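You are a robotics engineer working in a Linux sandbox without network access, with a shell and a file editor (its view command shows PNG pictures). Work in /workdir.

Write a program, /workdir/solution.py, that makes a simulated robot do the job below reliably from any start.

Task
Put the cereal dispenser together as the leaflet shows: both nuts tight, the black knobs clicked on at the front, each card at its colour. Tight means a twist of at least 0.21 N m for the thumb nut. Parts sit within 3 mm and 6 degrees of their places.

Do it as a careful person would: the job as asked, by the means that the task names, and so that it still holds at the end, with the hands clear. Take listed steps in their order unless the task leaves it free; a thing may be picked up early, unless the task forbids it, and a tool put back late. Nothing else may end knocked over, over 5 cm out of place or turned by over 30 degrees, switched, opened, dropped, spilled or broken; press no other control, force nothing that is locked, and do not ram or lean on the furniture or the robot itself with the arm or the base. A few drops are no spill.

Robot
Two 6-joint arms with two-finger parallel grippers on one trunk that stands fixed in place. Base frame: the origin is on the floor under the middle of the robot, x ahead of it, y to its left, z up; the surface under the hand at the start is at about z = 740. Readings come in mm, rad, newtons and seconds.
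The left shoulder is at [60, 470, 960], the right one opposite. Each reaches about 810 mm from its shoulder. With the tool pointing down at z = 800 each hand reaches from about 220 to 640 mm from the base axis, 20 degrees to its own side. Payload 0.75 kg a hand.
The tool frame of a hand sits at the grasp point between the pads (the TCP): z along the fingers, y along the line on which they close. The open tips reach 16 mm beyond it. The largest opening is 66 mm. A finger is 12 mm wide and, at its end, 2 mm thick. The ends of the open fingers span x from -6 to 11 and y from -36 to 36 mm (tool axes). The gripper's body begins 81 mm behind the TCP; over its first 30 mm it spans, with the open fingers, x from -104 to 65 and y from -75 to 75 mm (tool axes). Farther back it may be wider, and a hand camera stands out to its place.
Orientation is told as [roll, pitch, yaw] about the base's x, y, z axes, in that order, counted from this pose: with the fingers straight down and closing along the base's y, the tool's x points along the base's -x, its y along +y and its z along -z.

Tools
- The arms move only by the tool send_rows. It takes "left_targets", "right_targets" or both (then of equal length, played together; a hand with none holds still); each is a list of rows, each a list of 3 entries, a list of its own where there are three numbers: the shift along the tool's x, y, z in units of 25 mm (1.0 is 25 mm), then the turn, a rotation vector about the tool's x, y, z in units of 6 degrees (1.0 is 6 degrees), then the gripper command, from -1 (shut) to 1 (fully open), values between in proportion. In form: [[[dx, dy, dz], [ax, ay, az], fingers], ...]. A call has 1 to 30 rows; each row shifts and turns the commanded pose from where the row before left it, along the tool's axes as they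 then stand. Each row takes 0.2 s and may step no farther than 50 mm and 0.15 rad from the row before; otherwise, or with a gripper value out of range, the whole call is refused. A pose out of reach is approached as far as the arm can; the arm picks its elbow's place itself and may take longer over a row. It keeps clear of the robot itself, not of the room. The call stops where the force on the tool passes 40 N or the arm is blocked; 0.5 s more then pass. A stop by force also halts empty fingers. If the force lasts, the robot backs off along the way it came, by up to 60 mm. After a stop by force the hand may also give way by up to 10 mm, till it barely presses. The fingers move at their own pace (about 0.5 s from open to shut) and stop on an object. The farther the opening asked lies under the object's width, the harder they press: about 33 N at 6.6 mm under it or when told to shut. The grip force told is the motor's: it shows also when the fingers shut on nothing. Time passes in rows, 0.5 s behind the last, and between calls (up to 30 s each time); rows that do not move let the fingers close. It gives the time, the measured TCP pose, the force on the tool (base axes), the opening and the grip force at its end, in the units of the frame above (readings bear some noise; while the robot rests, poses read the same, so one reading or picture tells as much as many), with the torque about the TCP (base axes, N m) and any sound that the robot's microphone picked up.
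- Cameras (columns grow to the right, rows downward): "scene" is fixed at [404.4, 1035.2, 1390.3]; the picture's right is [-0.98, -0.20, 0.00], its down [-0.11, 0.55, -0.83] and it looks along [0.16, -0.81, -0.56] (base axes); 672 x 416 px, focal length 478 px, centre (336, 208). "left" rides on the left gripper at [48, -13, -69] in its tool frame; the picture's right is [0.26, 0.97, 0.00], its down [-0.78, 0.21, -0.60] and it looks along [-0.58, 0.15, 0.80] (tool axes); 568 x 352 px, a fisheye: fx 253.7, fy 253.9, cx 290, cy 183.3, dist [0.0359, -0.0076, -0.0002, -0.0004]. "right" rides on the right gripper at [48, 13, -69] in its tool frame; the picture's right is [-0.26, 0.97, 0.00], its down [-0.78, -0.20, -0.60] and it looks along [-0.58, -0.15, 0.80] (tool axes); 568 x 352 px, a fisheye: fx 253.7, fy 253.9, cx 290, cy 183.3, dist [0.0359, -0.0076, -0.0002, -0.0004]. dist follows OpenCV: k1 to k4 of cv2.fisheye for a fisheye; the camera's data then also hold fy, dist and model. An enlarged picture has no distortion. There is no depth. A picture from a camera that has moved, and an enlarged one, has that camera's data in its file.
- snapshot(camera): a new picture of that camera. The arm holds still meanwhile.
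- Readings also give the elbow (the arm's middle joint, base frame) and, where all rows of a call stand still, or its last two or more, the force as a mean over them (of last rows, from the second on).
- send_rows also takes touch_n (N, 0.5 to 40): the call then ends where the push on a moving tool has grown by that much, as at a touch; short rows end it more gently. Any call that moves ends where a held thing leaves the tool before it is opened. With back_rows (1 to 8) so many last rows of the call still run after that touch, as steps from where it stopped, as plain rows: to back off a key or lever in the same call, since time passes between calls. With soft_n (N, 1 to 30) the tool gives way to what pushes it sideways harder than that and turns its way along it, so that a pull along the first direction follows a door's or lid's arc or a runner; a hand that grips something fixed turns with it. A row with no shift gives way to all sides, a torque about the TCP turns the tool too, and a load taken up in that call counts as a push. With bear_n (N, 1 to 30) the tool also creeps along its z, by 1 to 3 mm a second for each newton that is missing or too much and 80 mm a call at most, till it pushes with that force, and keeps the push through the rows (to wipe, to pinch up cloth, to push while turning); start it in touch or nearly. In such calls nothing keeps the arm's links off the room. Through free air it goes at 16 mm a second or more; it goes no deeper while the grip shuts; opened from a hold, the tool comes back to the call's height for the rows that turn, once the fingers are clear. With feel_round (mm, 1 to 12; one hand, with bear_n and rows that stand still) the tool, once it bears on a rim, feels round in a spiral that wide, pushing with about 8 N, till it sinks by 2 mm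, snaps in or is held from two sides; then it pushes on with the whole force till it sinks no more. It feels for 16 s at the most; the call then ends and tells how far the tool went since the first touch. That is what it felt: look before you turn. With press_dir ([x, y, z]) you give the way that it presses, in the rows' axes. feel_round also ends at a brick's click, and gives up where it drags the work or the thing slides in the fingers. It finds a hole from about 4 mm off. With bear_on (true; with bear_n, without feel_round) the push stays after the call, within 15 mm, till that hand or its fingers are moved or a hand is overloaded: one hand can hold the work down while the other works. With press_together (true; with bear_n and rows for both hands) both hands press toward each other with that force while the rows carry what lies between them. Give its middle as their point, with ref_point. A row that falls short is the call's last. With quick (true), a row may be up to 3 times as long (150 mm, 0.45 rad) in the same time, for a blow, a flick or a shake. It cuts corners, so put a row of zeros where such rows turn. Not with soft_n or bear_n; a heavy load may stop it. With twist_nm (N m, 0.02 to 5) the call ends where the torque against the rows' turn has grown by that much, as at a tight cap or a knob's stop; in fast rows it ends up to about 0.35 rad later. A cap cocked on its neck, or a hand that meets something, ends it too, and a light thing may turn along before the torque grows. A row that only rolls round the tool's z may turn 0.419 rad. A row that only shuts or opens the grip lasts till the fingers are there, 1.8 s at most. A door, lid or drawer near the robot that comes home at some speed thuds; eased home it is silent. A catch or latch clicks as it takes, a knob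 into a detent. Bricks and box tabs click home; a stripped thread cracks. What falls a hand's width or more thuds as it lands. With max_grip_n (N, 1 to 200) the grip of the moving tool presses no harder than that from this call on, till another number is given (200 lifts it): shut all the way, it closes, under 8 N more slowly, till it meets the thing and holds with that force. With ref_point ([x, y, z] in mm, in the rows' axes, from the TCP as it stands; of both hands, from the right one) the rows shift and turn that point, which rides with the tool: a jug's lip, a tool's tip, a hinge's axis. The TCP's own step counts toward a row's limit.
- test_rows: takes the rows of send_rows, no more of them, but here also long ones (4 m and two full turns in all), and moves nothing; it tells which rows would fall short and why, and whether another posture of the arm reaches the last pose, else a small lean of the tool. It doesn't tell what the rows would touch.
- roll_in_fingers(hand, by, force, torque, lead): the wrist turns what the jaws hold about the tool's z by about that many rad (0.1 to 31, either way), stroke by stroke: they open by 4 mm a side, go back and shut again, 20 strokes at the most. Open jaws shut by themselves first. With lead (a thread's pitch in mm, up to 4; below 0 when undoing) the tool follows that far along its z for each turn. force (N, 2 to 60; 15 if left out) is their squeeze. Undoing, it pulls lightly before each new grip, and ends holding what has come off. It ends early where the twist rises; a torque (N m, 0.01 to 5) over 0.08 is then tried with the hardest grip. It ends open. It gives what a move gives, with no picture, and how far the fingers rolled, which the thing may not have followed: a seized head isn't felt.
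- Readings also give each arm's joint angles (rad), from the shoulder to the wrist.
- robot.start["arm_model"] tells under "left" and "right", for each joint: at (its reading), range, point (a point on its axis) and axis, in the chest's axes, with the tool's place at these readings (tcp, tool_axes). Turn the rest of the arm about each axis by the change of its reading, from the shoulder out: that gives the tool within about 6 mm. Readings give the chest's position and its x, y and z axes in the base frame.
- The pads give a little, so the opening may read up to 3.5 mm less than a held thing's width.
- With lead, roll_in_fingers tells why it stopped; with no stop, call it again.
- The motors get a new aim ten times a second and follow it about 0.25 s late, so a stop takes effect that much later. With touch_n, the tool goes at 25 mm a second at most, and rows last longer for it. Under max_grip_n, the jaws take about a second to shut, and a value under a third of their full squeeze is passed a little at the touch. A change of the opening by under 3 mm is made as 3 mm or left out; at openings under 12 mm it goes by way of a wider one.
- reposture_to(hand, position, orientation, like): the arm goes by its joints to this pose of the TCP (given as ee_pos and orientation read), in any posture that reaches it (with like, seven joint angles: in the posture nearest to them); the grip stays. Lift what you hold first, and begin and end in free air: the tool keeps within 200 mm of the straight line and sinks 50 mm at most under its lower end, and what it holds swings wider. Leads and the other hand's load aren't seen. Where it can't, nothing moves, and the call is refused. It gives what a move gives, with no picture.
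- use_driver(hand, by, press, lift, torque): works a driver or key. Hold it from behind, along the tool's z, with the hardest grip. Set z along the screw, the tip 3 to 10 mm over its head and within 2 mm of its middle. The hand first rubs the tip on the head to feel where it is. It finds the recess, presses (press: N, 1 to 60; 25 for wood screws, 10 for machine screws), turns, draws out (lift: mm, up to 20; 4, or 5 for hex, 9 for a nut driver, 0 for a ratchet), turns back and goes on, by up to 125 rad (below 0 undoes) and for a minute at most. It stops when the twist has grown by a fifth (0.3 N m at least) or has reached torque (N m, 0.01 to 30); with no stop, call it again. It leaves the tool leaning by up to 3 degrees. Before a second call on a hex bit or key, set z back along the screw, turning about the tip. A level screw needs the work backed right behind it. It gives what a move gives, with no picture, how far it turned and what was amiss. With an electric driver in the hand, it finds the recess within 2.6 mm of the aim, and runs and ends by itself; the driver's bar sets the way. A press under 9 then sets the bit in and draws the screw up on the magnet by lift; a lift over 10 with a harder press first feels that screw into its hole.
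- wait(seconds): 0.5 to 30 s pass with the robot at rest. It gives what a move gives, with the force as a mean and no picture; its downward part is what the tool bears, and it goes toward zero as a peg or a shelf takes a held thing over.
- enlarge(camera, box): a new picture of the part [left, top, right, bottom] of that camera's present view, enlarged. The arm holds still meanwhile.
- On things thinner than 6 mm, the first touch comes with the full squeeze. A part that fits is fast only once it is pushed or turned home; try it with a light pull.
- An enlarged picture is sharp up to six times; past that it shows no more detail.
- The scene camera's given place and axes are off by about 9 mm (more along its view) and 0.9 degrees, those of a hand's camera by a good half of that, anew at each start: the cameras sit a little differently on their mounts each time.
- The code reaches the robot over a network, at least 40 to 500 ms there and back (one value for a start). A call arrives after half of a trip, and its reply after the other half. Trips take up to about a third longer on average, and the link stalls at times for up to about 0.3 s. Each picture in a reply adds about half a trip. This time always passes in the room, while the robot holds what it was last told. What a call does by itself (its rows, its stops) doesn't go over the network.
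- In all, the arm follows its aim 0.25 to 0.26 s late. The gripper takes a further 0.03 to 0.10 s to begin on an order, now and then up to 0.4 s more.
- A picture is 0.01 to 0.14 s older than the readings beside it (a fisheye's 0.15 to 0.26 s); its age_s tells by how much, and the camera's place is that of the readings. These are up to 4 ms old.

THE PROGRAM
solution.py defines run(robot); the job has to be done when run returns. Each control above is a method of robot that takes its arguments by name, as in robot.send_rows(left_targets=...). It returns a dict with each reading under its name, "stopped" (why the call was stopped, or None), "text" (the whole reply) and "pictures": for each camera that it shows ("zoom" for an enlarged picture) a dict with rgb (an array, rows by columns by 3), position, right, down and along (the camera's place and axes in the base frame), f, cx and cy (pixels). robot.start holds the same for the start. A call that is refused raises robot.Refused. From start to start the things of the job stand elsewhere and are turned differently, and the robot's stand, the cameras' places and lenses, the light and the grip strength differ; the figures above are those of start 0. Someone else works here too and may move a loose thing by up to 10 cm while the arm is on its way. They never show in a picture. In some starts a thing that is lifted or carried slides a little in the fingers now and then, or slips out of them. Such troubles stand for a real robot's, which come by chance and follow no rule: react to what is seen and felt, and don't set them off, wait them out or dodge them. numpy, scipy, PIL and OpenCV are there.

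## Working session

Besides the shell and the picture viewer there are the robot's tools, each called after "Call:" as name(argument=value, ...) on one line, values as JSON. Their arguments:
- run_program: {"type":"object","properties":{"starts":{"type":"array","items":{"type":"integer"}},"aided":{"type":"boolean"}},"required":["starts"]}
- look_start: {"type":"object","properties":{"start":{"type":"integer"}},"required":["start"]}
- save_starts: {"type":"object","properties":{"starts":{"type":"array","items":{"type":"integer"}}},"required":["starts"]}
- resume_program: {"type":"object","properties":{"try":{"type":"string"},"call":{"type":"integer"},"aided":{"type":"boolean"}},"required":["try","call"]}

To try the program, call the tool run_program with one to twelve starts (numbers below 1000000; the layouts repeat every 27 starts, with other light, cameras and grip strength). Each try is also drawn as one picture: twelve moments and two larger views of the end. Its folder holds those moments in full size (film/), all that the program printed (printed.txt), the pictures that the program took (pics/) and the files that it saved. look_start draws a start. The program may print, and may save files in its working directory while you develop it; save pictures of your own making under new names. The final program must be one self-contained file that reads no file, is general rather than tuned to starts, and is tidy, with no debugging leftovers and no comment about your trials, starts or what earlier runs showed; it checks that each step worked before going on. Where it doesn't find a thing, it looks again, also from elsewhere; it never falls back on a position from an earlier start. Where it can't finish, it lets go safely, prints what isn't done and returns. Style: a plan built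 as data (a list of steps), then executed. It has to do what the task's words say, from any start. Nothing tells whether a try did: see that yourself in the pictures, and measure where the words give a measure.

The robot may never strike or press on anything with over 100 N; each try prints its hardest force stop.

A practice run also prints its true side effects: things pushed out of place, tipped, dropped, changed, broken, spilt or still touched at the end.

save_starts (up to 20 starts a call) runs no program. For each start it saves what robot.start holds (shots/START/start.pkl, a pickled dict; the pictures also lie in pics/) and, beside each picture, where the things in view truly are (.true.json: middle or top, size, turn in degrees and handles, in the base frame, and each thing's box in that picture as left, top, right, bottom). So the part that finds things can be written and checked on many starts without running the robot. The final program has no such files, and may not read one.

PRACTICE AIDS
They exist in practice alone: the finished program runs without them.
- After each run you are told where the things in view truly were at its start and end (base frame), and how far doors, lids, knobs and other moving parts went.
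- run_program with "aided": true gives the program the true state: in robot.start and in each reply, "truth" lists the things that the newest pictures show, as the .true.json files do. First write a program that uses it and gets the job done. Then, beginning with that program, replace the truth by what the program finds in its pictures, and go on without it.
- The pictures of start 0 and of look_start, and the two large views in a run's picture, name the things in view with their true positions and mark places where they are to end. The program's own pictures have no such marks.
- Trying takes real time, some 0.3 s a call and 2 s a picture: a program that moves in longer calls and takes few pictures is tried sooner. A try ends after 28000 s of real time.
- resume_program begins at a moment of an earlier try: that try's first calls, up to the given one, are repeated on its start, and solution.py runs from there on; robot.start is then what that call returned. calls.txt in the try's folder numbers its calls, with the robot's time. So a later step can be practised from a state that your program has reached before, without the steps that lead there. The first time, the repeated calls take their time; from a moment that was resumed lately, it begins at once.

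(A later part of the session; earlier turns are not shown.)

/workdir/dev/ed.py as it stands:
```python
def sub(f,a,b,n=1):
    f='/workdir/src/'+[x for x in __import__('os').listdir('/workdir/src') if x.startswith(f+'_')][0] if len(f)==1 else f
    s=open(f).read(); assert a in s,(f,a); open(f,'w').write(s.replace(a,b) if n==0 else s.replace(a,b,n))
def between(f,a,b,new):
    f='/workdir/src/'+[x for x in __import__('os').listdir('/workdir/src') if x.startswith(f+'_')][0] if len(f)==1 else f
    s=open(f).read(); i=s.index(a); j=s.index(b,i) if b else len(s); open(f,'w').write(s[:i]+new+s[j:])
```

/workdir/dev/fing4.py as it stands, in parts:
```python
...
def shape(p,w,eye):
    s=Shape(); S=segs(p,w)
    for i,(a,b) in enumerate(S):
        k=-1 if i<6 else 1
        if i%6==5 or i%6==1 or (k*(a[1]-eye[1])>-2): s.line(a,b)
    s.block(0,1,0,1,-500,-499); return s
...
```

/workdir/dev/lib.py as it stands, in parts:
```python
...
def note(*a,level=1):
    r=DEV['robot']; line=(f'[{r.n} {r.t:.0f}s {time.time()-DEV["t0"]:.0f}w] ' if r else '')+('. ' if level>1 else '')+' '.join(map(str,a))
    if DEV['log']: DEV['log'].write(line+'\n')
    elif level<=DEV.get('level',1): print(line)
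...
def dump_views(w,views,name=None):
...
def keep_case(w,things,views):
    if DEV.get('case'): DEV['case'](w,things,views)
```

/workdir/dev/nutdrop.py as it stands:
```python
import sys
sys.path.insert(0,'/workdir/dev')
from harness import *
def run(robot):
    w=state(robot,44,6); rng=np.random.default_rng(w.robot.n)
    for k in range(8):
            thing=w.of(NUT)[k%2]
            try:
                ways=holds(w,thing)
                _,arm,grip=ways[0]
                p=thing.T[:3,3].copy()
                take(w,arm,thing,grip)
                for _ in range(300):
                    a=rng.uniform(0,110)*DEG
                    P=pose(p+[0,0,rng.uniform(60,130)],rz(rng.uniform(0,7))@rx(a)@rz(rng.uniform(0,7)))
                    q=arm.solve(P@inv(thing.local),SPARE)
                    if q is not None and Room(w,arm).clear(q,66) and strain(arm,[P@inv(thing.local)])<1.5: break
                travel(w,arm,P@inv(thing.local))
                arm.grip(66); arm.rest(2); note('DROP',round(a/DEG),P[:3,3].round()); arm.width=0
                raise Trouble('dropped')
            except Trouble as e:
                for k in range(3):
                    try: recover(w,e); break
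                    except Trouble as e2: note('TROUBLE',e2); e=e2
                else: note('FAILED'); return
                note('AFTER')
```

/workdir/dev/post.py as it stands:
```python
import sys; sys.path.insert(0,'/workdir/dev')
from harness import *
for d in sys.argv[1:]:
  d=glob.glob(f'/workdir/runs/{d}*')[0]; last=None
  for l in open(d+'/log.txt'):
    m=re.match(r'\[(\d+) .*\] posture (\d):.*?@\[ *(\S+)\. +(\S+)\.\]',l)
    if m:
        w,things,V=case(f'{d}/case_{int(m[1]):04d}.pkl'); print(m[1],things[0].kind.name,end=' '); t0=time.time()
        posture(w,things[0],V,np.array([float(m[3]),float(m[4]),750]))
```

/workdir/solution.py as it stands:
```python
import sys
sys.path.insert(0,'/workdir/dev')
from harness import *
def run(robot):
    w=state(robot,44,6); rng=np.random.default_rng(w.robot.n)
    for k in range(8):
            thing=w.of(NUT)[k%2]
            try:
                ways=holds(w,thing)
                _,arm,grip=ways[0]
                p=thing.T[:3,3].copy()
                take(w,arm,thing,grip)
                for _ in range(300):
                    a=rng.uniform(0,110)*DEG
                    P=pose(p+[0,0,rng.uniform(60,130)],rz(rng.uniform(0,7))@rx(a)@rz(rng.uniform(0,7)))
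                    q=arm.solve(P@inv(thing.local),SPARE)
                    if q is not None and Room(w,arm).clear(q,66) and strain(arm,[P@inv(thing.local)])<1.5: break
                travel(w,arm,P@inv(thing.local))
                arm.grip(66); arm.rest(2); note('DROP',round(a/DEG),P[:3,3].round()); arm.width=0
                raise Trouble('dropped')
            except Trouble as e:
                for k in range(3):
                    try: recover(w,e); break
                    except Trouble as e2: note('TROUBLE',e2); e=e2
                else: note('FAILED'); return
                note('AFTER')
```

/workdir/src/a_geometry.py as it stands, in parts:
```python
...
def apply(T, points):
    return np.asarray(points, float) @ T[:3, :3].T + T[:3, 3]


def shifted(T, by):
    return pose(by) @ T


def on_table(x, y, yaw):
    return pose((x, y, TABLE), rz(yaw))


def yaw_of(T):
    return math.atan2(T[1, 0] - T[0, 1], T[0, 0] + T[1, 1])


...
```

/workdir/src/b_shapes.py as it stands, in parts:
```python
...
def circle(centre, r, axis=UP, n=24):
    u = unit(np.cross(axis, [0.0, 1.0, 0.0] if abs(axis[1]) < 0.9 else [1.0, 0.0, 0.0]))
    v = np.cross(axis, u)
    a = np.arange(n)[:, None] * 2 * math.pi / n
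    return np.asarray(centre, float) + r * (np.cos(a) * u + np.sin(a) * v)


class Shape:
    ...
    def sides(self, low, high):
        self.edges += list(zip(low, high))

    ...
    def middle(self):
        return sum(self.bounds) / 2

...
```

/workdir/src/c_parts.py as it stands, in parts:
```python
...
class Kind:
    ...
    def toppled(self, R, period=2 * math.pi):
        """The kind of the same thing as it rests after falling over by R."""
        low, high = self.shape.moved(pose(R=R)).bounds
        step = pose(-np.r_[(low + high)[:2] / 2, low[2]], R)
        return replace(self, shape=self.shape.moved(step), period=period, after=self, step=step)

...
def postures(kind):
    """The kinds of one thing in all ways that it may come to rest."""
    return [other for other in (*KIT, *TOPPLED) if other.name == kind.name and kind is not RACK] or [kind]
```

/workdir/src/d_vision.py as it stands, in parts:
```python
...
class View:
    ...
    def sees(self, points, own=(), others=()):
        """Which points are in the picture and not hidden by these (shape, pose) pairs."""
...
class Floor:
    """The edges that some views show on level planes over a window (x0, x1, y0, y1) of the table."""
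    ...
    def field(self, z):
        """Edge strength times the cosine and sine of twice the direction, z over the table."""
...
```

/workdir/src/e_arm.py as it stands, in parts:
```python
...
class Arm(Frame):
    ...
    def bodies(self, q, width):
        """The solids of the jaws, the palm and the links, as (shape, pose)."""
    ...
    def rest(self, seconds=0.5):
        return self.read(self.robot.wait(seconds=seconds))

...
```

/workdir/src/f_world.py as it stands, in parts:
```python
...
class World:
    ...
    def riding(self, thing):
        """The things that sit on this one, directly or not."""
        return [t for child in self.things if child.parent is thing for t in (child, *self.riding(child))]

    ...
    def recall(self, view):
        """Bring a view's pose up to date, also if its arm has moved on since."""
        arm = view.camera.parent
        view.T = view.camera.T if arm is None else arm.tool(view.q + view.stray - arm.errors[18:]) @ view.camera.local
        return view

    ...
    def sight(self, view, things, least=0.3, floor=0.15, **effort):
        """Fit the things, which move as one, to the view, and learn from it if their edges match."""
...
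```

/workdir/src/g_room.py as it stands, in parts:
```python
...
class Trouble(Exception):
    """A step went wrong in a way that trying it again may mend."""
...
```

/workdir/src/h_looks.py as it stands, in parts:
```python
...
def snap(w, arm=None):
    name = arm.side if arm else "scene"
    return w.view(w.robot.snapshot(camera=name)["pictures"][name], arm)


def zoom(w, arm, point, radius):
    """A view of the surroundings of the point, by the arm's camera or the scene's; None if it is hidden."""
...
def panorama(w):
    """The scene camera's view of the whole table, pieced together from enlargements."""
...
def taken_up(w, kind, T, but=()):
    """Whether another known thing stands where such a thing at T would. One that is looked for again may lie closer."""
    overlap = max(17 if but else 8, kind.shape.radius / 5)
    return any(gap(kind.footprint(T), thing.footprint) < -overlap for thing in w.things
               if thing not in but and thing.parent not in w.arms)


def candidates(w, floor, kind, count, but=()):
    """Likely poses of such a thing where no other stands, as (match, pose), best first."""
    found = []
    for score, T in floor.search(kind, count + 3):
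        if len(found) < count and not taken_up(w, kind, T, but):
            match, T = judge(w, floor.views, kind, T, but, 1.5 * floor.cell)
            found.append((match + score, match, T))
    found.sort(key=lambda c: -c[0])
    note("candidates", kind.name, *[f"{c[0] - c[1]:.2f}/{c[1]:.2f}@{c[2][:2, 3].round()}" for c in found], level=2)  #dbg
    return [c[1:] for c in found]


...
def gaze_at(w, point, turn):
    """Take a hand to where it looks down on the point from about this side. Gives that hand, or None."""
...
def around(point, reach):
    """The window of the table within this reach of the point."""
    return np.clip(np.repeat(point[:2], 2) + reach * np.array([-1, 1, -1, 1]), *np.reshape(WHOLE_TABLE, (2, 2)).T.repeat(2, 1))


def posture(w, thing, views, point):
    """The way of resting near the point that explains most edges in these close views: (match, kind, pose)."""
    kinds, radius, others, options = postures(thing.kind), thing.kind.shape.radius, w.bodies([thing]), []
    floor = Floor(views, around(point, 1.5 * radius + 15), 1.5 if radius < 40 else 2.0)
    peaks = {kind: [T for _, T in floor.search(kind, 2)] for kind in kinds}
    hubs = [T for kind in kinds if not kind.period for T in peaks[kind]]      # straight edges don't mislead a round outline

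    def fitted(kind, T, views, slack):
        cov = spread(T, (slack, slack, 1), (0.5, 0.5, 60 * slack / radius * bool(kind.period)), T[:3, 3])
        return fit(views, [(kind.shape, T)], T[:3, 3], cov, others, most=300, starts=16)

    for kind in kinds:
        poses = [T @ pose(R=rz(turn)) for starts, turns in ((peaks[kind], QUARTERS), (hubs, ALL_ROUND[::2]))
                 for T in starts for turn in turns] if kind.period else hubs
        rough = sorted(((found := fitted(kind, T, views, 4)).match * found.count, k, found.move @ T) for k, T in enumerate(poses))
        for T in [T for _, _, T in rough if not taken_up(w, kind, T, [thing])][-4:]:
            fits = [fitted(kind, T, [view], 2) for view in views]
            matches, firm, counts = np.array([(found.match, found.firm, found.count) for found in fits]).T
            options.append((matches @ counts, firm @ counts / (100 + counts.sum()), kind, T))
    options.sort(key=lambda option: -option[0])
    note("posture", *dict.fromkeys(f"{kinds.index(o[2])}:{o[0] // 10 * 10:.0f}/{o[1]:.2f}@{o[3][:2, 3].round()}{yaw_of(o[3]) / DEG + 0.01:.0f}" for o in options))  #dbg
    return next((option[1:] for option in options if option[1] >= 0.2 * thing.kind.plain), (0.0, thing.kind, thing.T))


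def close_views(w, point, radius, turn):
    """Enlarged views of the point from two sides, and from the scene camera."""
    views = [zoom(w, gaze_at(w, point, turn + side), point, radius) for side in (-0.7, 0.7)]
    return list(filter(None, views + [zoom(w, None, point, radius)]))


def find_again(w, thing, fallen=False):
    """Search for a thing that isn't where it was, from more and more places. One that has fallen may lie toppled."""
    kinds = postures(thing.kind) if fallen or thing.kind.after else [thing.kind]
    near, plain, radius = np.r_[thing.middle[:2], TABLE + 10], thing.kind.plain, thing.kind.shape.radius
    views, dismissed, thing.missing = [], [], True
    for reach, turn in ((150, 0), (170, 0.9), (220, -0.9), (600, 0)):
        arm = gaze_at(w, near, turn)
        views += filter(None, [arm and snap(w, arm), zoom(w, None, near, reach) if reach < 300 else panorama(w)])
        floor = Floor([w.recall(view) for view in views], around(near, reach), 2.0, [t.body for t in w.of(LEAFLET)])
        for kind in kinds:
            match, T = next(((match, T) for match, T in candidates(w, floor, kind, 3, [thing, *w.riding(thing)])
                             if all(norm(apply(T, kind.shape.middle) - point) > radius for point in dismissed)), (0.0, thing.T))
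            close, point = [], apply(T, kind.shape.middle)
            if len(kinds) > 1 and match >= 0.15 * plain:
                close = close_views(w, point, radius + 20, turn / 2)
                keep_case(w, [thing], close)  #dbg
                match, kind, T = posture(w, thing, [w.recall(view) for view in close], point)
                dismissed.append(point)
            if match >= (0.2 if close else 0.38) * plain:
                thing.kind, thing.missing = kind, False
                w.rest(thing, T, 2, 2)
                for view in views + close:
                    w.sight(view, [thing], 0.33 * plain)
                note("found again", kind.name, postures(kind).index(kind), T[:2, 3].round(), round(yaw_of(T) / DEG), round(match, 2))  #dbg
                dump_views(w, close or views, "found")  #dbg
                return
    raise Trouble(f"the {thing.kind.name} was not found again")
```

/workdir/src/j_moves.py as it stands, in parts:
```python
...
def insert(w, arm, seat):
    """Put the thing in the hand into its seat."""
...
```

```bash
cd /workdir && python3 - <<'E'
import sys; sys.path.insert(0,'dev')
from ed import *
between('d','''        found = []
        for _ in range(count):
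            j, i = np.unravel''',None,'''        return self.peaks(best, best_yaw, count, np.clip(0.4 * reach, 16, 60))

    def blots(self, radius, count):
        """The places where edges of all directions lie thickest, best first, with their scores."""
        a, b = self.field(12)
        a, b, both = (cv2.GaussianBlur(part, (0, 0), 0.5 * radius / self.cell) for part in (a, b, cv2.magnitude(a, b)))
        return self.peaks(both - cv2.magnitude(a, b), np.zeros_like(a), count, 2 * radius)

    def peaks(self, scores, yaws, count, spacing):
        found = []
        for _ in range(count):
            j, i = np.unravel_index(np.argmax(scores), scores.shape)
            found.append((float(scores[j, i]), on_table(self.xs[i], self.ys[j], float(yaws[j, i]))))
            cv2.circle(scores, (int(i), int(j)), int(spacing / self.cell), -1e9, -1)
        return found
''')
sub('d',"return self.peaks(best, best_yaw,","return self.peaks(best / len(points), best_yaw,")
between('h','def find_again(',None,'''def search_round(w, near):
    """Look at the surroundings of a place from more and more sides. Yields the views so far, a window, and the side."""
    views = []
    for reach, turn in ((150, 0), (170, 0.9), (220, -0.9), (600, 0)):
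        arm = gaze_at(w, near, turn)
        views += filter(None, [arm and snap(w, arm), zoom(w, None, near, reach) if reach < 300 else panorama(w)])
        yield [w.recall(view) for view in views], around(near, reach), turn


def standing_finds(w, thing, near):
    """Yields where the thing is seen to stand as it did: (kind, pose, views)."""
    for views, window, _ in search_round(w, near):
        floor = Floor(views, window, 2.0, [t.body for t in w.of(LEAFLET)])
        for match, T in candidates(w, floor, thing.kind, 3, [thing, *w.riding(thing)])[:1]:
            if match >= 0.38 * thing.kind.plain:
                yield thing.kind, T, views


def fallen_finds(w, thing, near):
    """Yields where and how the thing is seen to lie, from close by: (kind, pose, views)."""
    radius, dismissed = thing.kind.shape.radius, []

    def suspects():
        yield near, 0
        for views, window, turn in search_round(w, near):
            keep_case(w, [thing], views)  #dbg
            floor = Floor(views, window, 2.0, w.bodies([thing]))
            shaped = [apply(T, kind.shape.middle) for kind in postures(thing.kind)
                      for match, T in candidates(w, floor, kind, 3, [thing])[:1] if match >= 0.3 * kind.plain]
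            blots = [T[:3, 3] + 10 * UP for _, T in floor.blots(radius, 12) if not taken_up(w, NUT, T, [thing])]
            note("blots", *[f"{s:.3f}@{T[:2, 3].round()}" for s, T in floor.blots(radius, 12) if not taken_up(w, NUT, T, [thing])][:5])  #dbg
            yield from ((point, turn / 2) for point in blots[:1] + shaped + blots[1:2 + len(views) // 4])

    for point, turn in suspects():
        if all(norm(point - other) > radius for other in dismissed):
            dismissed.append(point)
            close = close_views(w, point, radius + 25, turn)
            keep_case(w, [thing], close)  #dbg
            yield from ((kind, T, close) for kind, T in postures_seen(w, thing, [w.recall(view) for view in close], point))


def find_again(w, thing, fallen=False):
    """Search for a thing that isn't where it was. One that has fallen may lie toppled."""
    thing.missing = True
    finds = fallen_finds if thing.kind.after or fallen and len(postures(thing.kind)) > 1 else standing_finds
    found = next(finds(w, thing, np.r_[thing.middle[:2], TABLE + 10]), None)
    if not found:
        raise Trouble(f"the {thing.kind.name} was not found again")
    thing.kind, T, views = found
    w.rest(thing, T, 2, 2).missing = False
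    for view in views:
        w.sight(view, [thing], 0.33 * thing.kind.plain)
    note("found again", thing.kind.name, postures(thing.kind).index(thing.kind), T[:2, 3].round(), round(yaw_of(T) / DEG))  #dbg
    dump_views(w, views, "found")  #dbg
''')
sub('h','''def posture(w, thing, views, point):
    """The way of resting near the point that explains most edges in these close views: (match, kind, pose)."""''','''def postures_seen(w, thing, views, point):
    """The ways of resting near the point that match these close views, as (kind, pose); first the one that explains most edges."""''')
sub('h',"    return next((option[1:] for option in options if option[1] >= 0.2 * thing.kind.plain), (0.0, thing.kind, thing.T))","    return [(kind, T) for explained, firm, kind, T in options if min(explained / 125, firm / 0.2) >= kind.plain]")
E
grep -n "def zoom" -A14 src/h_looks.py | head -20; sed -i 's/posture(w,things/postures_seen(w,things/' dev/post.py
```

```text
20:def zoom(w, arm, point, radius):
21-    """A view of the surroundings of the point, by the arm's camera or the scene's; None if it is hidden."""
22-    name = arm.side if arm else "scene"
23-    plain = w.view(w.robot.start["pictures"][name], arm)
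24-    around = point + 0.5 * radius * np.vstack([np.eye(3), -np.eye(3)])
25-    if plain.sees(around).sum() < 2:
26-        return snap(w, arm) if arm else None
27-    half = max(1.15 * radius * plain.f / norm(point - plain.T[:3, 3]), 48 if arm else 35)
28-    if half > 150:
29-        return snap(w, arm)
30-    size = np.rint(2 * half * np.array([1 if arm else plain.width / plain.height, 1]))
31-    corner = np.clip(np.rint(plain.project(point) - size / 2), 0, [plain.width, plain.height] - size)
32-    box = [int(v) for v in (*corner, *(corner + size))]
33-    return w.view(w.robot.enlarge(camera=name, box=box)["pictures"]["zoom"], arm)
34-
```

```bash
cd /workdir && python3 - <<'E'
import sys; sys.path.insert(0,'dev')
from ed import *
sub('h',"""    around = point + 0.5 * radius * np.vstack([np.eye(3), -np.eye(3)])
    if plain.sees(around).sum() < 2:""","""    if plain.sees(point + 0.5 * radius * np.vstack([np.eye(3), -np.eye(3)])).sum() < 2:""")
sub('dev/nutdrop.py',"rng.uniform(60,130)]","rng.uniform(40,100)]+[max(0,330-p[0]),np.sign(p[1])*max(0,200-abs(p[1])),0]*np.ones(3)")
sub('dev/nutdrop.py',"rng.uniform(0,110)*DEG","rng.uniform(60,110)*DEG")
sub('dev/nutdrop.py',"arm.width=0\n","arm.width=0; thing.local=inv(arm.T)@shifted(thing.T,[60,40,0])\n")
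E
cp dev/nutdrop.py solution.py
```

```text
(no output)
```

Call:
resume_program(try="044_start80", call=394)

```text
start 80: the program ran to its end; ended at 1326 s after 366 calls; force stops 0; side effects: none; picture: runs/048_start80/film.png
truly, at the start (base frame, mm): cereal stand middle [566.0, -74.0, 806.0], turned 89.0 degrees; crumb pan middle [316.0, -54.0, 749.0], turned -99.0 degrees; bridge board middle [441.0, -48.0, 746.0], turned -93.0 degrees; cereal chute middle [482.0, 151.0, 782.0], turned -87.0 degrees; paddle wheel middle [376.0, 166.0, 760.0], turned -108.0 degrees; cereal hopper middle [593.0, 175.0, 789.0], turned 169.0 degrees; hopper lid middle [504.0, 359.0, 756.0], turned -168.0 degrees; cereal chute middle [318.0, -414.0, 782.0], turned -73.0 degrees; paddle wheel middle [347.0, -277.0, 760.0], turned -88.0 degrees; cereal hopper middle [650.0, -340.0, 789.0], turned 132.0 degrees; hopper lid middle [662.0, -506.0, 756.0], turned -36.0 degrees; name card middle [411.0, -455.0, 766.0], turned -90.0 degrees; name card middle [459.0, -455.0, 766.0], turned -90.0 degrees; thumb nut middle [302.0, 94.0, 747.0], turned -81.0 degrees; wheel knob middle [498.0, 253.0, 751.0], turned -55.0 degrees; thumb nut middle [334.0, -212.0, 747.0], turned -112.0 degrees
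truly, at the end (base frame, mm): cereal stand middle [417.0, -10.0, 806.0], turned -82.0 degrees; crumb pan middle [436.0, -8.0, 756.0], turned -82.0 degrees; bridge board middle [436.0, -8.0, 851.0], turned -82.0 degrees; cereal chute middle [361.0, 389.0, 782.0], turned -90.0 degrees; paddle wheel middle [627.0, 389.0, 760.0], turned -164.0 degrees; cereal hopper middle [593.0, 175.0, 789.0], turned 169.0 degrees; hopper lid middle [504.0, 359.0, 756.0], turned -168.0 degrees; cereal chute middle [318.0, -414.0, 782.0], turned -73.0 degrees; paddle wheel middle [347.0, -277.0, 760.0], turned -88.0 degrees; cereal hopper middle [650.0, -340.0, 789.0], turned 132.0 degrees; hopper lid middle [662.0, -506.0, 756.0], turned -36.0 degrees; name card middle [356.0, 40.0, 769.0], turned -82.0 degrees; name card middle [372.0, -75.0, 769.0], turned -82.0 degrees; thumb nut middle [430.0, 188.0, 747.0], turned 167.0 degrees; wheel knob middle [498.0, 253.0, 751.0], turned -55.0 degrees; thumb nut middle [528.0, -341.0, 747.0], turned -98.0 degrees
```

```bash
cd /workdir && for r in 048; do W=130 dev/lg $r 'TROUBLE|blots|found again|turn up|DROP|AFTER|FAILED|free|posture' | sed -E 's/(posture [^ ]+ [^ ]+).*/\1/'; done
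```

```text
== 048_start80
[407 648s] DROP 62 [330. -214. 833.]
[415 662s] posture 1:140/0.16@[370. -150.]-84
[417 669s] blots 0.182@[299. -174.] 0.110@[361. -230.] 0.092@[243. -58.] 0.086@[321. -210.] 0.077@[385. -324.]
[422 678s] posture 1:310/0.48@[302. -167.]-85
[422 678s] found again nut 1 [302. -167.] -85
[422 678s] turn up nut 21 0 3.2 right 0 [504. -308.] False
[444 715s] posture 1:360/0.46@[506. -310.]165
[444 715s] found again nut 1 [506. -310.] 165
[444 715s] turn up nut 21 1 2.7 right -40 [504. -308.] True
[470 760s] posture 0:240/0.40@[507. -306.]0
[470 760s] found again nut 0 [507. -306.] 0
[470 760s] AFTER
[483 793s] DROP 65 [330. 200. 811.]
[490 805s] posture 0:150/0.40@[335. 213.]0
[490 805s] found again nut 0 [335. 213.] 0
[490 805s] AFTER
[505 845s] DROP 87 [507. -306. 836.]
[513 860s] posture 1:60/0.04@[611. -305.]-138
[516 867s] blots 0.221@[441. -229.] 0.093@[541. -395.] 0.086@[553. -311.] 0.077@[613. -299.] 0.070@[467. -289.]
[521 876s] posture 1:320/0.42@[445. -233.]-53
[521 876s] found again nut 1 [445. -233.] -53
[521 876s] turn up nut 9 0 2.8 right 0 [492. -296.] False
[543 916s] posture 1:360/0.46@[492. -296.]165
[543 916s] found again nut 1 [492. -296.] 165
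[543 916s] turn up nut 19 0 2.3 right 0 [492. -296.] False
[564 949s] posture 1:370/0.48@[494. -296.]165
[564 949s] found again nut 1 [494. -296.] 165
[564 949s] turn up nut 20 1 2.7 right -40 [504. -284.] True
[590 995s] posture 0:240/0.39@[506. -283.]0
[590 995s] found again nut 0 [506. -283.] 0
[590 995s] AFTER
[604 1025s] DROP 69 [335. 213. 828.]
[611 1038s] posture 1:10/0.01@[434. 284.]124
[614 1046s] blots 0.160@[289. 158.] 0.114@[373. 320.] 0.111@[271. 290.] 0.099@[289. 334.] 0.081@[333. 348.]
[619 1056s] posture 1:330/0.43@[286. 152.]39
[619 1056s] found again nut 1 [286. 152.] 39
[619 1056s] turn up nut 4 0 2.2 left 0 [312. 268.] False
[645 1097s] posture 1:320/0.37@[313. 265.]59
[645 1097s] found again nut 1 [313. 265.] 59
[645 1097s] turn up nut 12 1 2.8 left -40 [348. 208.] True
[672 1147s] posture 0:240/0.39@[351. 208.]0
[672 1147s] found again nut 0 [351. 208.] 0
[672 1147s] AFTER
[685 1175s] DROP 77 [505. -283. 836.]
[692 1189s] posture 1:20/0.03@[571. -275.]154
[695 1197s] blots 0.256@[517. -357.] 0.084@[565. -275.] 0.083@[441. -221.] 0.082@[621. -281.] 0.071@[467. -267.]
[700 1206s] posture 0:290/0.47@[514. -361.]0
[700 1206s] found again nut 0 [514. -361.] 0
[700 1206s] AFTER
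[715 1236s] DROP 60 [351. 208. 836.]
[722 1249s] posture 1:40/0.03@[363. 202.]-104
[725 1258s] blots 0.267@[337. 201.] 0.184@[555. 323.] 0.102@[377. 317.] 0.090@[301. 319.] 0.083@[337. 343.]
[730 1267s] posture 0:270/0.43@[339. 200.]0
[730 1267s] found again nut 0 [339. 200.] 0
[730 1267s] AFTER
[743 1295s] DROP 81 [514. -361. 839.]
[750 1308s] posture 0:210/0.37@[519. -344.]0
[750 1308s] found again nut 0 [519. -344.] 0
[750 1308s] AFTER
[758 1324s] found again nut 0 [426. 186.] 2
[760 1326s] AFTER
```

```bash
cd /workdir && cat dev/sl; W=150 dev/lg 044_start71 'STEP|gripped|check fit|lowered|sink|TROUBLE|ways|placed|poised' | awk '/STEP 12/,/STEP 13/' | awk 'NR<34 || /check|TROUBLE|ways|gripped|placed/'
```

```text
#!/bin/bash
# sl DIR FROM TO [all]  : log lines with call numbers in [FROM, TO]
awk -v a=$2 -v b=$3 '{n=substr($1,2)+0; if(n>=a&&n<=b) print}' /workdir/runs/$1/log.txt | grep -v CREEP | if [ -z "$4" ]; then grep -v '\] \. '; else grep -vE "${X:-\. poise|\. twist}"; fi | sed -E 's/ +/ /g; s/\[ /[/g; s/np\.float64//g; s/array//g; s/ [0-9]+w\]/]/' | cut -c1-${W:-170}
[647 1260s] STEP 12 second chute in the bridge
[647 1260s] ways chute 364 (0.9, 'left', 10, ([453., 66.])) None
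[657 1280s] gripped chute left tilt 10 miss 1.4 width 57.0 of 58 27.6
[666 1301s] check fit chute [-1.3 2.71 43.49 0.51 0.28 0.74]
[669 1305s] check fit chute [-0.06 0.43 30.67 0.27 -0.02 -0.14]
[674 1315s] poised [0. 0.] 0.3 [0.84 0.86 30.96 0.17 -0.02 0.15]
[675 1317s] lowered [0.11 0.58 23.73 -0.25 0.64 0.12] [-11. 11.3 3.3]
[676 1318s] lowered [0.11 0.58 23.73 -0.25 0.64 0.12] [-11. 13.3 2.6]
[679 1324s] poised [-0.44 0.41] 0.4 [0.21 0.89 30.37 0.36 -0.12 -0.03]
[680 1325s] lowered [-0.33 0.36 23.32 0. 0.38 0.01] [2.6 -4. 10.2]
[681 1327s] lowered [-0.33 0.45 23.32 0.01 0.37 0.01] [-2.9 2.4 8.3]
[688 1338s] poised [0.07 -0.85] 0.4 [0.42 -0.39 28.79 -0.07 -0.24 -0.03]
[689 1340s] lowered [-0.26 0.07 23.24 -0.18 -0.01 -0.06] [0.6 -0.4 8.7]
[690 1341s] lowered [-0.33 -0.08 23.22 -0.25 0.07 -0.04] [-11.4 12.8 1.8]
[693 1343s] check fit chute [0.27 0.39 27.59 0.21 -0.41 -0.09]
[694 1346s] poised [0.63 0.82] 0.4 [0.67 1.08 26.9 0.33 -0.55 0. ]
[695 1348s] lowered [0.51 0.9 23.4 0.11 -0.34 0.12] [-9.2 9.6 4.4]
[696 1349s] lowered [0.89 1.4 23.37 0.12 -0.35 0.14] [-14.2 15.4 3.4]
[703 1360s] poised [-1.18 -0.21] 0.6 [-0.48 1.09 33.25 0.32 -0.18 0.03]
[704 1362s] lowered [-0.35 -0.44 23.32 -0.44 0.33 0.01] [-12.1 12.9 3.2]
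[705 1364s] lowered [-0.16 -0.22 23.25 -0.41 0.31 0. ] [-13.3 14.6 2.7]
[712 1375s] poised [1.13 -0.72] 1.0 [0.69 -0.1 27.74 -0.41 0.02 0.12]
[713 1376s] lowered [0.48 -0.08 23.22 -0.55 0.24 0.08] [-12.9 14.4 2.6]
[714 1378s] lowered [0.48 -0.08 23.22 -0.55 0.24 0.08] [-11.5 14.7 2.6]
[717 1380s] check fit chute [0.75 0.95 28.27 -0.27 -0.25 0.17]
[723 1391s] poised [-0.38 1.42] 0.7 [0.75 1.84 27.52 0.18 0.01 -0.02]
[724 1393s] lowered [0.24 1.31 23.42 -0.07 0.32 0.06] [-8.1 9.4 3.4]
[725 1394s] lowered [0.34 1.31 23.42 -0.07 0.31 0.06] [-2.3 1. 7.1]
[730 1402s] poised [-0.73 -1.41] 0.4 [-0.13 -0.67 27.76 -0.26 -0.01 0.06]
[731 1404s] lowered [-0.66 -0.82 23.55 -0.47 0.34 0.14] [-10.5 14.5 0.9]
[732 1406s] lowered [-0.54 -0.66 23.35 -0.56 0.45 0.18] [-12.3 14.8 0.6]
[739 1417s] poised [1.59 0.58] 1.4 [0.96 1.72 28.55 -0.14 0.01 0.11]
[740 1418s] lowered [0.16 1.72 23.84 -0.45 0.34 0.17] [-10.3 11.6 4.1]
[745 1422s] check fit chute [1.42 1.93 29.09 -2.12 -0.1 1.22]
[748 1426s] check fit chute [1.07 1.17 32.29 0.63 -0.41 -0.18]
[777 1472s] check fit chute [0.41 0.74 32.9 1.01 -0.89 0.02]
[806 1517s] check fit chute [0.67 2.86 26.36 0.4 0.07 -0.12]
[833 1562s] TROUBLE second chute in the bridge the chute didn't go into its place
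[835 1565s] ways chute 1 (0.4, 'left', 10, ([453., 65.])) ((2.4), 'left', 10, ([288., 124.]))
[842 1579s] ways chute 413 ((1.3), 'left', 20, ([453., 65.])) None
[852 1604s] gripped chute left tilt 20 miss 0.4 width 57.0 of 58 28.0
[858 1616s] check fit chute [-1.49 2.62 39.68 0.2 -0.28 -0.24]
[861 1620s] check fit chute [1.21 -1.13 28.81 0.22 -0.18 0.13]
[875 1641s] check fit chute [-0.76 0.64 0.31 0.19 0.38 -0.11]
[879 1647s] placed chute [-0.58 0.48 -0.11 0.19 0.1 -0.11] 0.68
```

```bash
cd /workdir && W=150 dev/lg 044_start73 'STEP|gripped|check fit|lowered|sink|TROUBLE|ways|placed|poised' | awk '/STEP 12/,/STEP 13/' | awk 'NR<22 || /check|TROUBLE|ways|gripped|placed/'; sed -n 75,330p src/e_arm.py
```

```text
[686 1203s] STEP 12 second chute in the bridge
[686 1203s] ways chute 387 (1.0, 'left', 10, ([454., 62.])) None
[697 1222s] gripped chute left tilt 10 miss 1.0 width 57.1 of 58 31.0
[706 1240s] check fit chute [3.74 -7.68 57.74 -2.05 0.26 1.34]
[709 1244s] check fit chute [2.86 -1.97 25.85 -0.19 -0.63 0.07]
[715 1253s] poised [0. 0.] 3.3 [2.31 -2.32 26.53 0.05 -0.32 -0.2 ]
[716 1255s] lowered [2.22 -2.35 22.52 0.23 -0.5 -0.21] [-0.9 2.5 5.6]
[717 1256s] lowered [2.22 -2.35 22.52 0.23 -0.5 -0.21] [-8.4 11.6 3.3]
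[724 1266s] poised [-0.44 0.41] 3.6 [2.18 -1.94 26.18 -0.18 -0.6 -0.16]
[725 1267s] lowered [2.09 -1.65 22.14 0.17 -0.92 -0.05] [-9.9 16.6 -0.7]
[726 1269s] lowered [2.07 -1.68 22.06 0.18 -0.93 -0.05] [-10.9 18.8 -0.7]
[727 1270s] lowered [1.98 -1.81 22.02 0.36 -1.11 -0. ] [-15.2 21.6 0.1]
[728 1272s] lowered [2.07 -1.72 22.01 0.37 -1.13 -0. ] [-8.7 14.3 3.3]
[735 1282s] poised [0.07 -0.85] 1.9 [0.73 -2.58 31.44 0.1 -0.33 0.09]
[736 1283s] lowered [1.14 -1.57 21.98 0.79 -0.85 0.21] [-8.1 16.2 2.6]
[737 1284s] lowered [0.98 -1.74 22.01 0.88 -0.93 0.24] [-15.4 22.8 0.5]
[738 1286s] lowered [1.04 -1.68 21.99 0.87 -0.93 0.23] [-6.1 12.3 4.3]
[739 1287s] lowered [0.92 -1.72 21.96 0.97 -1.02 0.25] [-15.1 22.2 2.7]
[742 1288s] check fit chute [0.92 -0.61 25.23 0.78 -0.87 0.27]
[746 1295s] poised [0.63 0.82] 0.4 [0.61 0.71 26.82 -0.52 0.18 0.16]
[747 1297s] lowered [0.55 0.41 23.74 -0.42 0.06 0.16] [-8.9 18.6 2.3]
[771 1328s] check fit chute [-1.49 -2.47 26.78 -0.04 -0.23 0.15]
[800 1367s] check fit chute [-1.03 2.63 29.66 0.3 0.48 -0.23]
[833 1412s] check fit chute [-0.81 -2.76 26.05 -0.07 -0.49 0.17]
[868 1460s] check fit chute [-0.62 -1.9 26.81 -0.55 0.15 0.01]
[899 1505s] TROUBLE second chute in the bridge the chute didn't go into its place
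[901 1508s] ways chute 1 (0.6, 'left', 10, ([454., 62.])) ((2.3), 'left', 10, ([288., 64.]))
[909 1526s] ways chute 516 ((1.3), 'left', 20, ([454., 62.])) None
[920 1550s] gripped chute left tilt 20 miss 3.6 width 57.1 of 58 30.9
[927 1566s] check fit chute [1.37 -1.94 40.01 -0.28 0.09 -0.25]
[930 1569s] check fit chute [0.61 -1.37 26.88 -0.44 -0.07 -0.07]
[937 1579s] check fit chute [0.7 0.76 -0.05 0.4 -0.16 -0.03]
[941 1584s] placed chute [0.52 0.73 -0.09 0.25 -0.01 0.06] 0.67
class Frame:
    """A pose that is given in its parent's frame, and that pictures correct."""
    size = 6

    def __init__(self):
        self.parent, self.local = None, np.eye(4)

    @property
    def T(self):
        return self.local if self.parent is None else self.parent.T @ self.local

    def slopes(self, pivot):
        return carry(self.T, pivot)

    def nudge(self, by):
        self.local = self.local @ motion(by, np.zeros(3))


class Arm(Frame):
    size = len(ARM_DOUBT)
    snaps = 0       # how many have been heard in its moves

    def __init__(self, robot, side):
        super().__init__()
        self.robot, self.side = robot, side
        self.sign = 1 if side == "right" else -1
        self.shoulder = np.array([60.0, -470.0 * self.sign, 960.0])
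        self.errors = np.zeros(self.size)
        self.nudge(0.0)
        self.camera, self.held, self.lost = Frame(), None, False
        self.read(robot.start)
        self.opening, self.looked_from = min(WIDE, self.width), self.q
        self.command, self.aim, self.goal = self.reading, self.q, self.q
        self.way, self.edges = np.zeros(6), np.zeros((2, 6))

    @property
    def T(self):
        return self.tool(self.q)

    def nudge(self, by):
        self.errors = self.errors + by
        self.zeros = self.errors[:6] + self.errors[18:]
        self.base, self.tip = motion(self.errors[6:12], self.shoulder), motion(self.errors[12:18], np.zeros(3))

    def read(self, reply):
        roll, pitch, yaw = reply[f"{self.side}_orientation"]
        self.reading = pose(reply[f"{self.side}_ee_pos"], rz(yaw) @ ry(pitch) @ rx(roll) @ DOWN)
        coarse = np.delete(np.array(reply[f"{self.side}_joint angles"], float), 2)
        T, points, axes = self.links(coarse)
        J = np.cross(axes, T[:3, 3] - np.array(points))
        self.q = coarse + J @ np.linalg.solve(J.T @ J + 170 ** 2 * np.eye(3), (self.reading - T)[:3, 3])
        self.width = reply[f"{self.side}_gripper_width"]
        self.squeeze = reply[f"{self.side}_grasp_force"]
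        self.force = np.array(reply[f"{self.side}_ft_force"])
        self.torque = np.array(reply[f"{self.side}_torque"])
        self.snaps += any(sound in str(reply.get("heard")) for sound in ("snap", "click"))
        self.reply = reply  #dbg
        return reply

    def lose_aim(self):
        """After a stop, the robot goes on from about where the tool is."""
        self.way, self.edges, self.lost = np.zeros(6), np.zeros((2, 6)), True
        self.aim, self.goal, self.command = self.q, self.q, self.reading

    def links(self, q):
        """The frames at the shoulder, elbow, wrist and tool, and the six axes, without errors."""
        turn = rz(self.sign * q[0])
        elbow = self.shoulder + turn @ ry(q[1]) @ UPPER_ARM
        fore = turn @ ry(q[1] + q[2])
        wrist = elbow + fore[:, 2] * FOREARM
        rolled = fore @ rz(self.sign * q[3])
        R = rolled @ ry(q[4]) @ rz(self.sign * q[5])
        axes = [self.sign * UP, turn[:, 1], turn[:, 1], self.sign * fore[:, 2], rolled[:, 1], self.sign * R[:, 2]]
        return pose(wrist + R[:, 2] * WRIST, R), [self.shoulder, self.shoulder, elbow, wrist, wrist, wrist], axes

    def tool(self, q):
        """Where the tool truly is at these joint readings."""
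        return self.base @ self.links(q + self.zeros)[0] @ self.tip

    def bodies(self, q, width):
        """The solids of the jaws, the palm and the links, as (shape, pose)."""
        q = q + self.zeros
        T, points, _ = self.links(q)
        turn = rz(self.sign * q[0])
        poses = pose(points[0], turn), pose(points[0], turn @ ry(q[1])), pose(points[2], turn @ ry(q[1] + q[2]))
        T = self.base @ T @ self.tip
        return [(jaws_shape(2 * round(width / 2)), T), (palm_shape(self.sign), T), *zip(LINKS, poses)]

    def slopes(self, pivot):
        """How the tool moves about the pivot with each of the errors; the first six are the joints."""
        T, points, axes = self.links(self.q + self.zeros)
        joints = np.vstack([np.cross(axes, pivot - np.array(points)).T, np.array(axes).T])
        return np.hstack([joints, carry(pose(self.shoulder), pivot), carry(T, pivot), joints])

    def solve(self, T, spare=0.0):
        """The joint readings at which the tool truly is at T, or None."""
        T = inv(self.base) @ T @ inv(self.tip)
        x, y, z = T[:3, 3] - T[:3, 2] * WRIST - self.shoulder
        upper, crook = norm(UPPER_ARM), math.atan2(UPPER_ARM[0], UPPER_ARM[2])
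        c = (x * x + y * y + z * z - upper ** 2 - FOREARM ** 2) / (2 * upper * FOREARM)
        if abs(c) >= 1:
            return None
        bend, turn = math.acos(c), math.atan2(y, x)
        lean = math.atan2(math.hypot(x, y), z) - math.atan2(FOREARM * math.sin(bend), upper + FOREARM * c)
        M = (rz(turn) @ ry(lean + bend)).T @ T[:3, :3]
        q = np.array([self.sign * turn, lean - crook, bend + crook, self.sign * math.atan2(M[1, 2], M[0, 2]),
                      math.acos(min(1, max(-1, M[2, 2]))), self.sign * math.atan2(M[2, 1], -M[2, 0])])
        q -= self.zeros
        return q if np.all(q >= LOWEST + spare) and np.all(q <= HIGHEST - spare) else None

    def line(self, q, T, step=12.0):
        """Joint readings along the straight line from the tool's pose at q to T, or None."""
        start = self.tool(q)
        length, turn = apart(start, T)
        count = max(1, math.ceil(max(length, 120 * turn) / step))
        path = [q] + [self.solve(blend(start, T, k / count)) for k in range(1, count + 1)]
        if any(p is None for p in path) or np.abs(np.diff(path, axis=0)).max() > 0.6:
            return None
        return path[1:]

    def lead(self, q, way):
        """How far each joint's command has to lead it while it moves that way."""
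        out = norm((self.links(q)[1][3] - self.shoulder)[:2])
        band = np.array([0.003, 0.004 + 3.4e-5 * out, 0.009, 0.004, 0.005, 0.003])
        learnt = np.where(way > 0, self.edges[1], np.where(way < 0, self.edges[0], self.edges.mean(0)))
        return np.array([0, -5.3e-5 * out, -0.004, 0, 0, 0]) + way * band + learnt

    def rows(self, aims, opening):
        """Rows that take the commanded pose through these joint aims."""
        rows = []
        for aim in aims:
            start, end = self.command, self.links(aim)[0]
            length, turn = apart(start, end)
            count = max(1, math.ceil(max(length / 49, turn / 0.148)))
            for k in range(1, count + 1):
                T = blend(start, end, k / count)
                D = inv(self.command) @ T
                rows.append([list(D[:3, 3] / 25), list(rotvec(D[:3, :3]) / (6 * DEG)), opening / 33 - 1])
                self.command = T
        self.aim, self.opening = aims[-1], opening
        return rows

    def send(self, rows, **options):
        for first in range(0, len(rows), 30):
            reply = self.read(self.robot.send_rows(**{f"{self.side}_targets": rows[first:first + 30]}, **options))
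            stopped = reply["stopped"] or ("out of reach" in reply["text"] and "a row fell short")
            if stopped:
                self.lose_aim()
                return stopped
        return None

    def paced(self, path, speed):
        """The path in rows of 0.2 s at this speed (mm/s), with a gentle start and end."""
        fine = np.vstack([np.linspace(a, b, 2 + int(np.abs(b - a).max() / 0.05))[1:] for a, b in zip(path, path[1:])])
        fine = np.vstack([path[:1], fine])
        poses = [self.links(q)[0] for q in fine]
        steps = [max(length, 330 * turn) + 1e-9 for length, turn in map(apart, poses, poses[1:])]
        along = np.r_[0, np.cumsum(np.maximum(steps, 220 * np.abs(np.diff(fine, axis=0)).max(1)))]
        marks, left, step = [], along[-1], min(3.0, speed / 5)
        while left > 0:
            marks.append(left)
            left -= min(step, max(12.0, left / 2))
            step = min(2.2 * step, speed / 5)
        return [np.array([np.interp(m, along, joint) for joint in fine.T]) for m in marks[::-1]]

    def follow(self, path, speed=220.0, opening=None, learn=True, start=None, **options):
        """Move through these joint readings. Tells why the robot stopped short, or None."""
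        start = last = self.q if start is None else start
        self.goal, aims = path[-1], []
        for q in self.paced(np.array([start, *path]), speed):
            moves = np.abs(q - last) > 0.0009
            self.way = np.where(moves, np.sign(q - last), self.way)
            last = np.where(moves, q, last)
            aims.append(q + self.lead(q, self.way))
        stopped = self.send(self.rows(aims + aims[-1:] * 2, self.opening if opening is None else opening), **options)
        if learn and not stopped:
            miss = np.clip(path[-1] - self.q, -0.02, 0.02)
            far = np.abs(self.q - start).max() > 0.12
            for row, way in enumerate((-1, 1)):
                self.edges[row] += miss * np.where(self.way == way, 0.5, 0.45 if far else 0.2)
        return stopped

    def settle(self, T, tolerance=1.0, point=(0, 0, 16), tries=5):
        """Correct the last move till the point (tool axes) is where it would be with the tool at T."""
        q = self.solve(T)
        for left in range(tries, -1, -1):
            now = self.T
            miss = apply(now, point) - apply(T, point)
            miss = max(norm(miss[:2]), abs(miss[2]) / 2.5, 60 * apart(now, T)[1])
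            if miss < tolerance or not left or q is None or self.follow([q], 60):
                return miss

    def jog(self, steps, learn=True):
        """Turn some joints by these steps in one row, while friction holds the others."""
        self.goal, self.way = self.q + steps, np.sign(steps)
        stopped = self.send(self.rows([self.goal + self.lead(self.goal, self.way)] * 3, self.opening))
        if learn and not stopped:
            self.edges += np.clip(self.goal - self.q, -0.01, 0.01) * np.where(self.way == [[1], [-1]], 0.15, 0.35)
        return stopped

    def lower(self, by, learn=False):
        """Lower the hand by its shoulder joint alone, which keeps it on a known arc."""
        return self.jog(np.eye(6)[1] * by / norm((self.T[:3, 3] - self.shoulder)[:2]), learn)

    def poise(self, T, point, radius, tolerance=0.45, tries=6):
        """Trim the joints till lowering by a few mm would take the point (tool axes) to where it is at T."""
        weights = np.array([1, 1, 1, 30, 30, radius])
        choices = [np.array(c) for c in itertools.product((0, 1), (1,), *[(0, 1)] * 4)]
        for left in range(tries, -1, -1):
            pivot = apply(self.T, point)
            J, miss = weights[:, None] * self.slopes(pivot)[:, :6], weights * twist_of(T @ inv(self.T), pivot)
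            options = [np.linalg.lstsq(J * c, miss, rcond=1e-9)[0] * c for c in choices]
            misses = norm(options @ J.T - miss, axis=1)
            steps = options[np.argmin(np.hypot(misses, 0.4 * norm(choices * SCATTER * norm(J[:2], axis=0), axis=1)))]
            steps = options[0] if misses[0] < tolerance or not left else steps
            height = -steps[1] * J[2, 1]
            steps[1] = 0 if 2 < height < 8 else (height - 4.5) / -J[2, 1]
            note("poise", round(misses[0], 2), round(height, 1), (1000 * steps).round(), level=2)  #dbg
            if not left or not steps.any() or self.jog(steps):
                return misses[0]

    def roll(self, by, step, **options):
        """Turn the tool about its own z, in rows of at most this step."""
        count = math.ceil(abs(by) / step + 1e-6)
        self.command, self.aim = self.command @ pose(R=rz(by)), self.aim + [0, 0, 0, 0, 0, self.sign * by]
        return self.send([[[0, 0, 0], [0, 0, by / count / (6 * DEG)], self.opening / 33 - 1]] * count, **options)

    def grip(self, opening, **options):
        self.send(self.rows([self.aim], opening), **options)
        return self.width

    def rest(self, seconds=0.5):
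        return self.read(self.robot.wait(seconds=seconds))

    def restate(self):
        """Tell the robot anew where the hand, free in the air, is to be, so that the command is known."""
        self.lose_aim()
        self.aim = self.q + self.lead(self.q, self.way)
        self.command = self.links(self.aim)[0]
        angles = list(Rotation.from_matrix(self.command[:3, :3] @ DOWN).as_euler("xyz"))
        self.read(self.robot.reposture_to(hand=self.side, position=list(self.command[:3, 3]), orientation=angles,
                                          like=list(np.insert(self.q, 2, 0.0))))
        self.lost = False
```

```bash
cd /workdir && ls runs/044_start71/v07* runs/044_start73/v07*; python3 - <<'E'
import cv2,glob,numpy as np
fs=[glob.glob('/workdir/runs/044_start71/v0717*')[0],glob.glob('/workdir/runs/044_start73/v0742*')[0]]
ims=[cv2.imread(f) for f in fs]
W=2000
ims=[cv2.resize(i,(W,int(i.shape[0]*W/i.shape[1]))) if i.shape[1]>W else np.pad(i,((0,0),(0,W-i.shape[1]),(0,0))) for i in ims]
cv2.imwrite('/tmp/a.jpg',np.vstack(ims))
E
for d in runs/03[67]* runs/044*; do echo -n "$(basename $d) "; awk '/STEP/{if(s)printf "%s:%d ",s,n; s=$5; n=0} /poised/{n++} END{print ""}' $d/log.txt | sed -E 's/[0-9]+:0 //g'; done
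```

```text
runs/044_start71/v0717_stand.jpg
runs/044_start71/v0745_stand.jpg
runs/044_start71/v0748_stand.jpg
runs/044_start71/v0777_stand.jpg
runs/044_start73/v0700_chute.jpg
runs/044_start73/v0706_stand.jpg
runs/044_start73/v0709_stand.jpg
runs/044_start73/v0742_stand.jpg
runs/044_start73/v0771_stand.jpg
036_start31 2:1 4:4 5:19 6:4 7:2 8:1 11:1 12:2 13:4 14:1 17:1 18:1 19:1 20:1 
036_start33 2:1 4:2 5:5 6:2 7:8 8:7 11:1 12:1 13:1 14:2 17:1 18:2 19:1 20:1 
036_start55 2:1 4:5 5:7 6:2 7:1 8:1 11:1 12:1 13:1 14:2 17:1 18:1 19:1 20:2 
036_start56 
036_start57 2:1 4:3 5:2 6:1 7:5 8:9 11:1 12:1 13:1 14:1 17:1 18:2 19:1 20:1 
036_start58 2:1 4:2 5:2 6:1 7:7 8:1 11:2 12:1 13:1 14:1 17:1 18:1 19:1 20:1 
037_start59 2:1 4:8 5:1 6:4 7:2 8:7 11:2 12:1 13:1 14:1 17:1 18:1 19:1 20:1 
037_start61 2:4 4:1 5:1 6:1 7:2 8:2 11:1 12:1 13:1 14:1 17:2 18:1 19:1 20:1 
037_start62 2:1 4:3 5:2 6:1 7:2 8:1 11:1 12:1 13:2 14:1 17:1 18:3 19:1 20:4 
037_start63 2:1 4:2 5:4 6:1 7:5 8:2 11:1 12:1 13:1 14:1 17:2 18:1 19:1 20:1 
037_start64 2:1 4:1 5:1 6:1 7:1 8:1 11:1 12:1 13:3 14:1 17:5 
037_start65 2:1 4:4 5:1 6:1 7:1 8:1 11:1 12:1 13:1 14:1 17:1 18:1 19:1 20:1 
037_start66 2:1 4:5 5:1 6:2 7:2 8:1 11:1 12:1 13:1 14:1 17:1 18:1 19:1 20:1 
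037_start67 2:2 4:3 5:1 6:1 7:2 8:2 11:1 12:1 13:1 14:1 17:1 18:1 19:1 20:1 
037_start68 2:1 4:1 5:1 6:1 7:3 8:5 11:4 12:4 13:1 14:1 17:1 18:1 19:1 20:1 
037_start69 2:2 4:2 5:2 6:2 7:10 8:1 11:1 12:1 13:1 14:1 17:2 18:2 19:1 20:1 
037_start70 2:1 4:1 5:2 6:1 7:1 8:2 11:1 12:1 13:1 14:1 17:1 18:2 19:1 20:1 
037_start83 2:1 4:1 5:1 6:1 7:2 
044_start71 2:1 4:5 5:2 6:2 7:1 8:1 11:1 12:19 13:1 14:1 17:1 18:1 19:1 20:1 
044_start72 2:1 4:3 5:1 6:2 7:2 8:1 11:2 12:1 13:1 14:1 17:1 18:1 19:1 20:1 
044_start73 2:1 4:1 5:1 6:1 7:3 8:1 11:1 12:19 13:1 14:1 17:1 18:1 19:1 20:1 
044_start74 2:1 4:1 5:1 6:1 7:1 8:1 11:1 12:1 13:1 14:2 17:1 18:1 19:2 20:1 
044_start75 2:5 4:1 5:2 6:1 7:3 8:1 11:1 12:4 13:1 14:1 17:1 18:1 19:1 20:3 
044_start76 2:4 4:1 5:1 6:2 7:5 8:1 11:1 12:1 13:1 14:1 17:1 18:2 19:1 20:1 
044_start77 2:1 4:1 5:2 6:1 7:16 8:4 11:1 12:1 13:1 14:1 17:3 18:1 19:1 20:1 
044_start78 2:1 4:3 5:2 6:1 7:1 8:1 11:1 12:1 13:1 14:1 17:1 18:3 19:1 20:1 
044_start79 2:1 4:1 5:2 6:1 7:13 8:1 11:1 12:1 13:1 14:1 17:1 18:1 19:1 20:1 
044_start80 2:1 4:2 5:1 6:1 7:1 
044_start81 2:19 4:1 5:1 6:2 7:1 8:1 11:1 12:1 13:2 14:13 17:1 18:2 19:1 20:1 
044_start82 2:1 4:1 5:3 6:1 7:1 8:1 11:1 12:1 13:1 14:1 17:1 18:1 19:1 20:1 
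```

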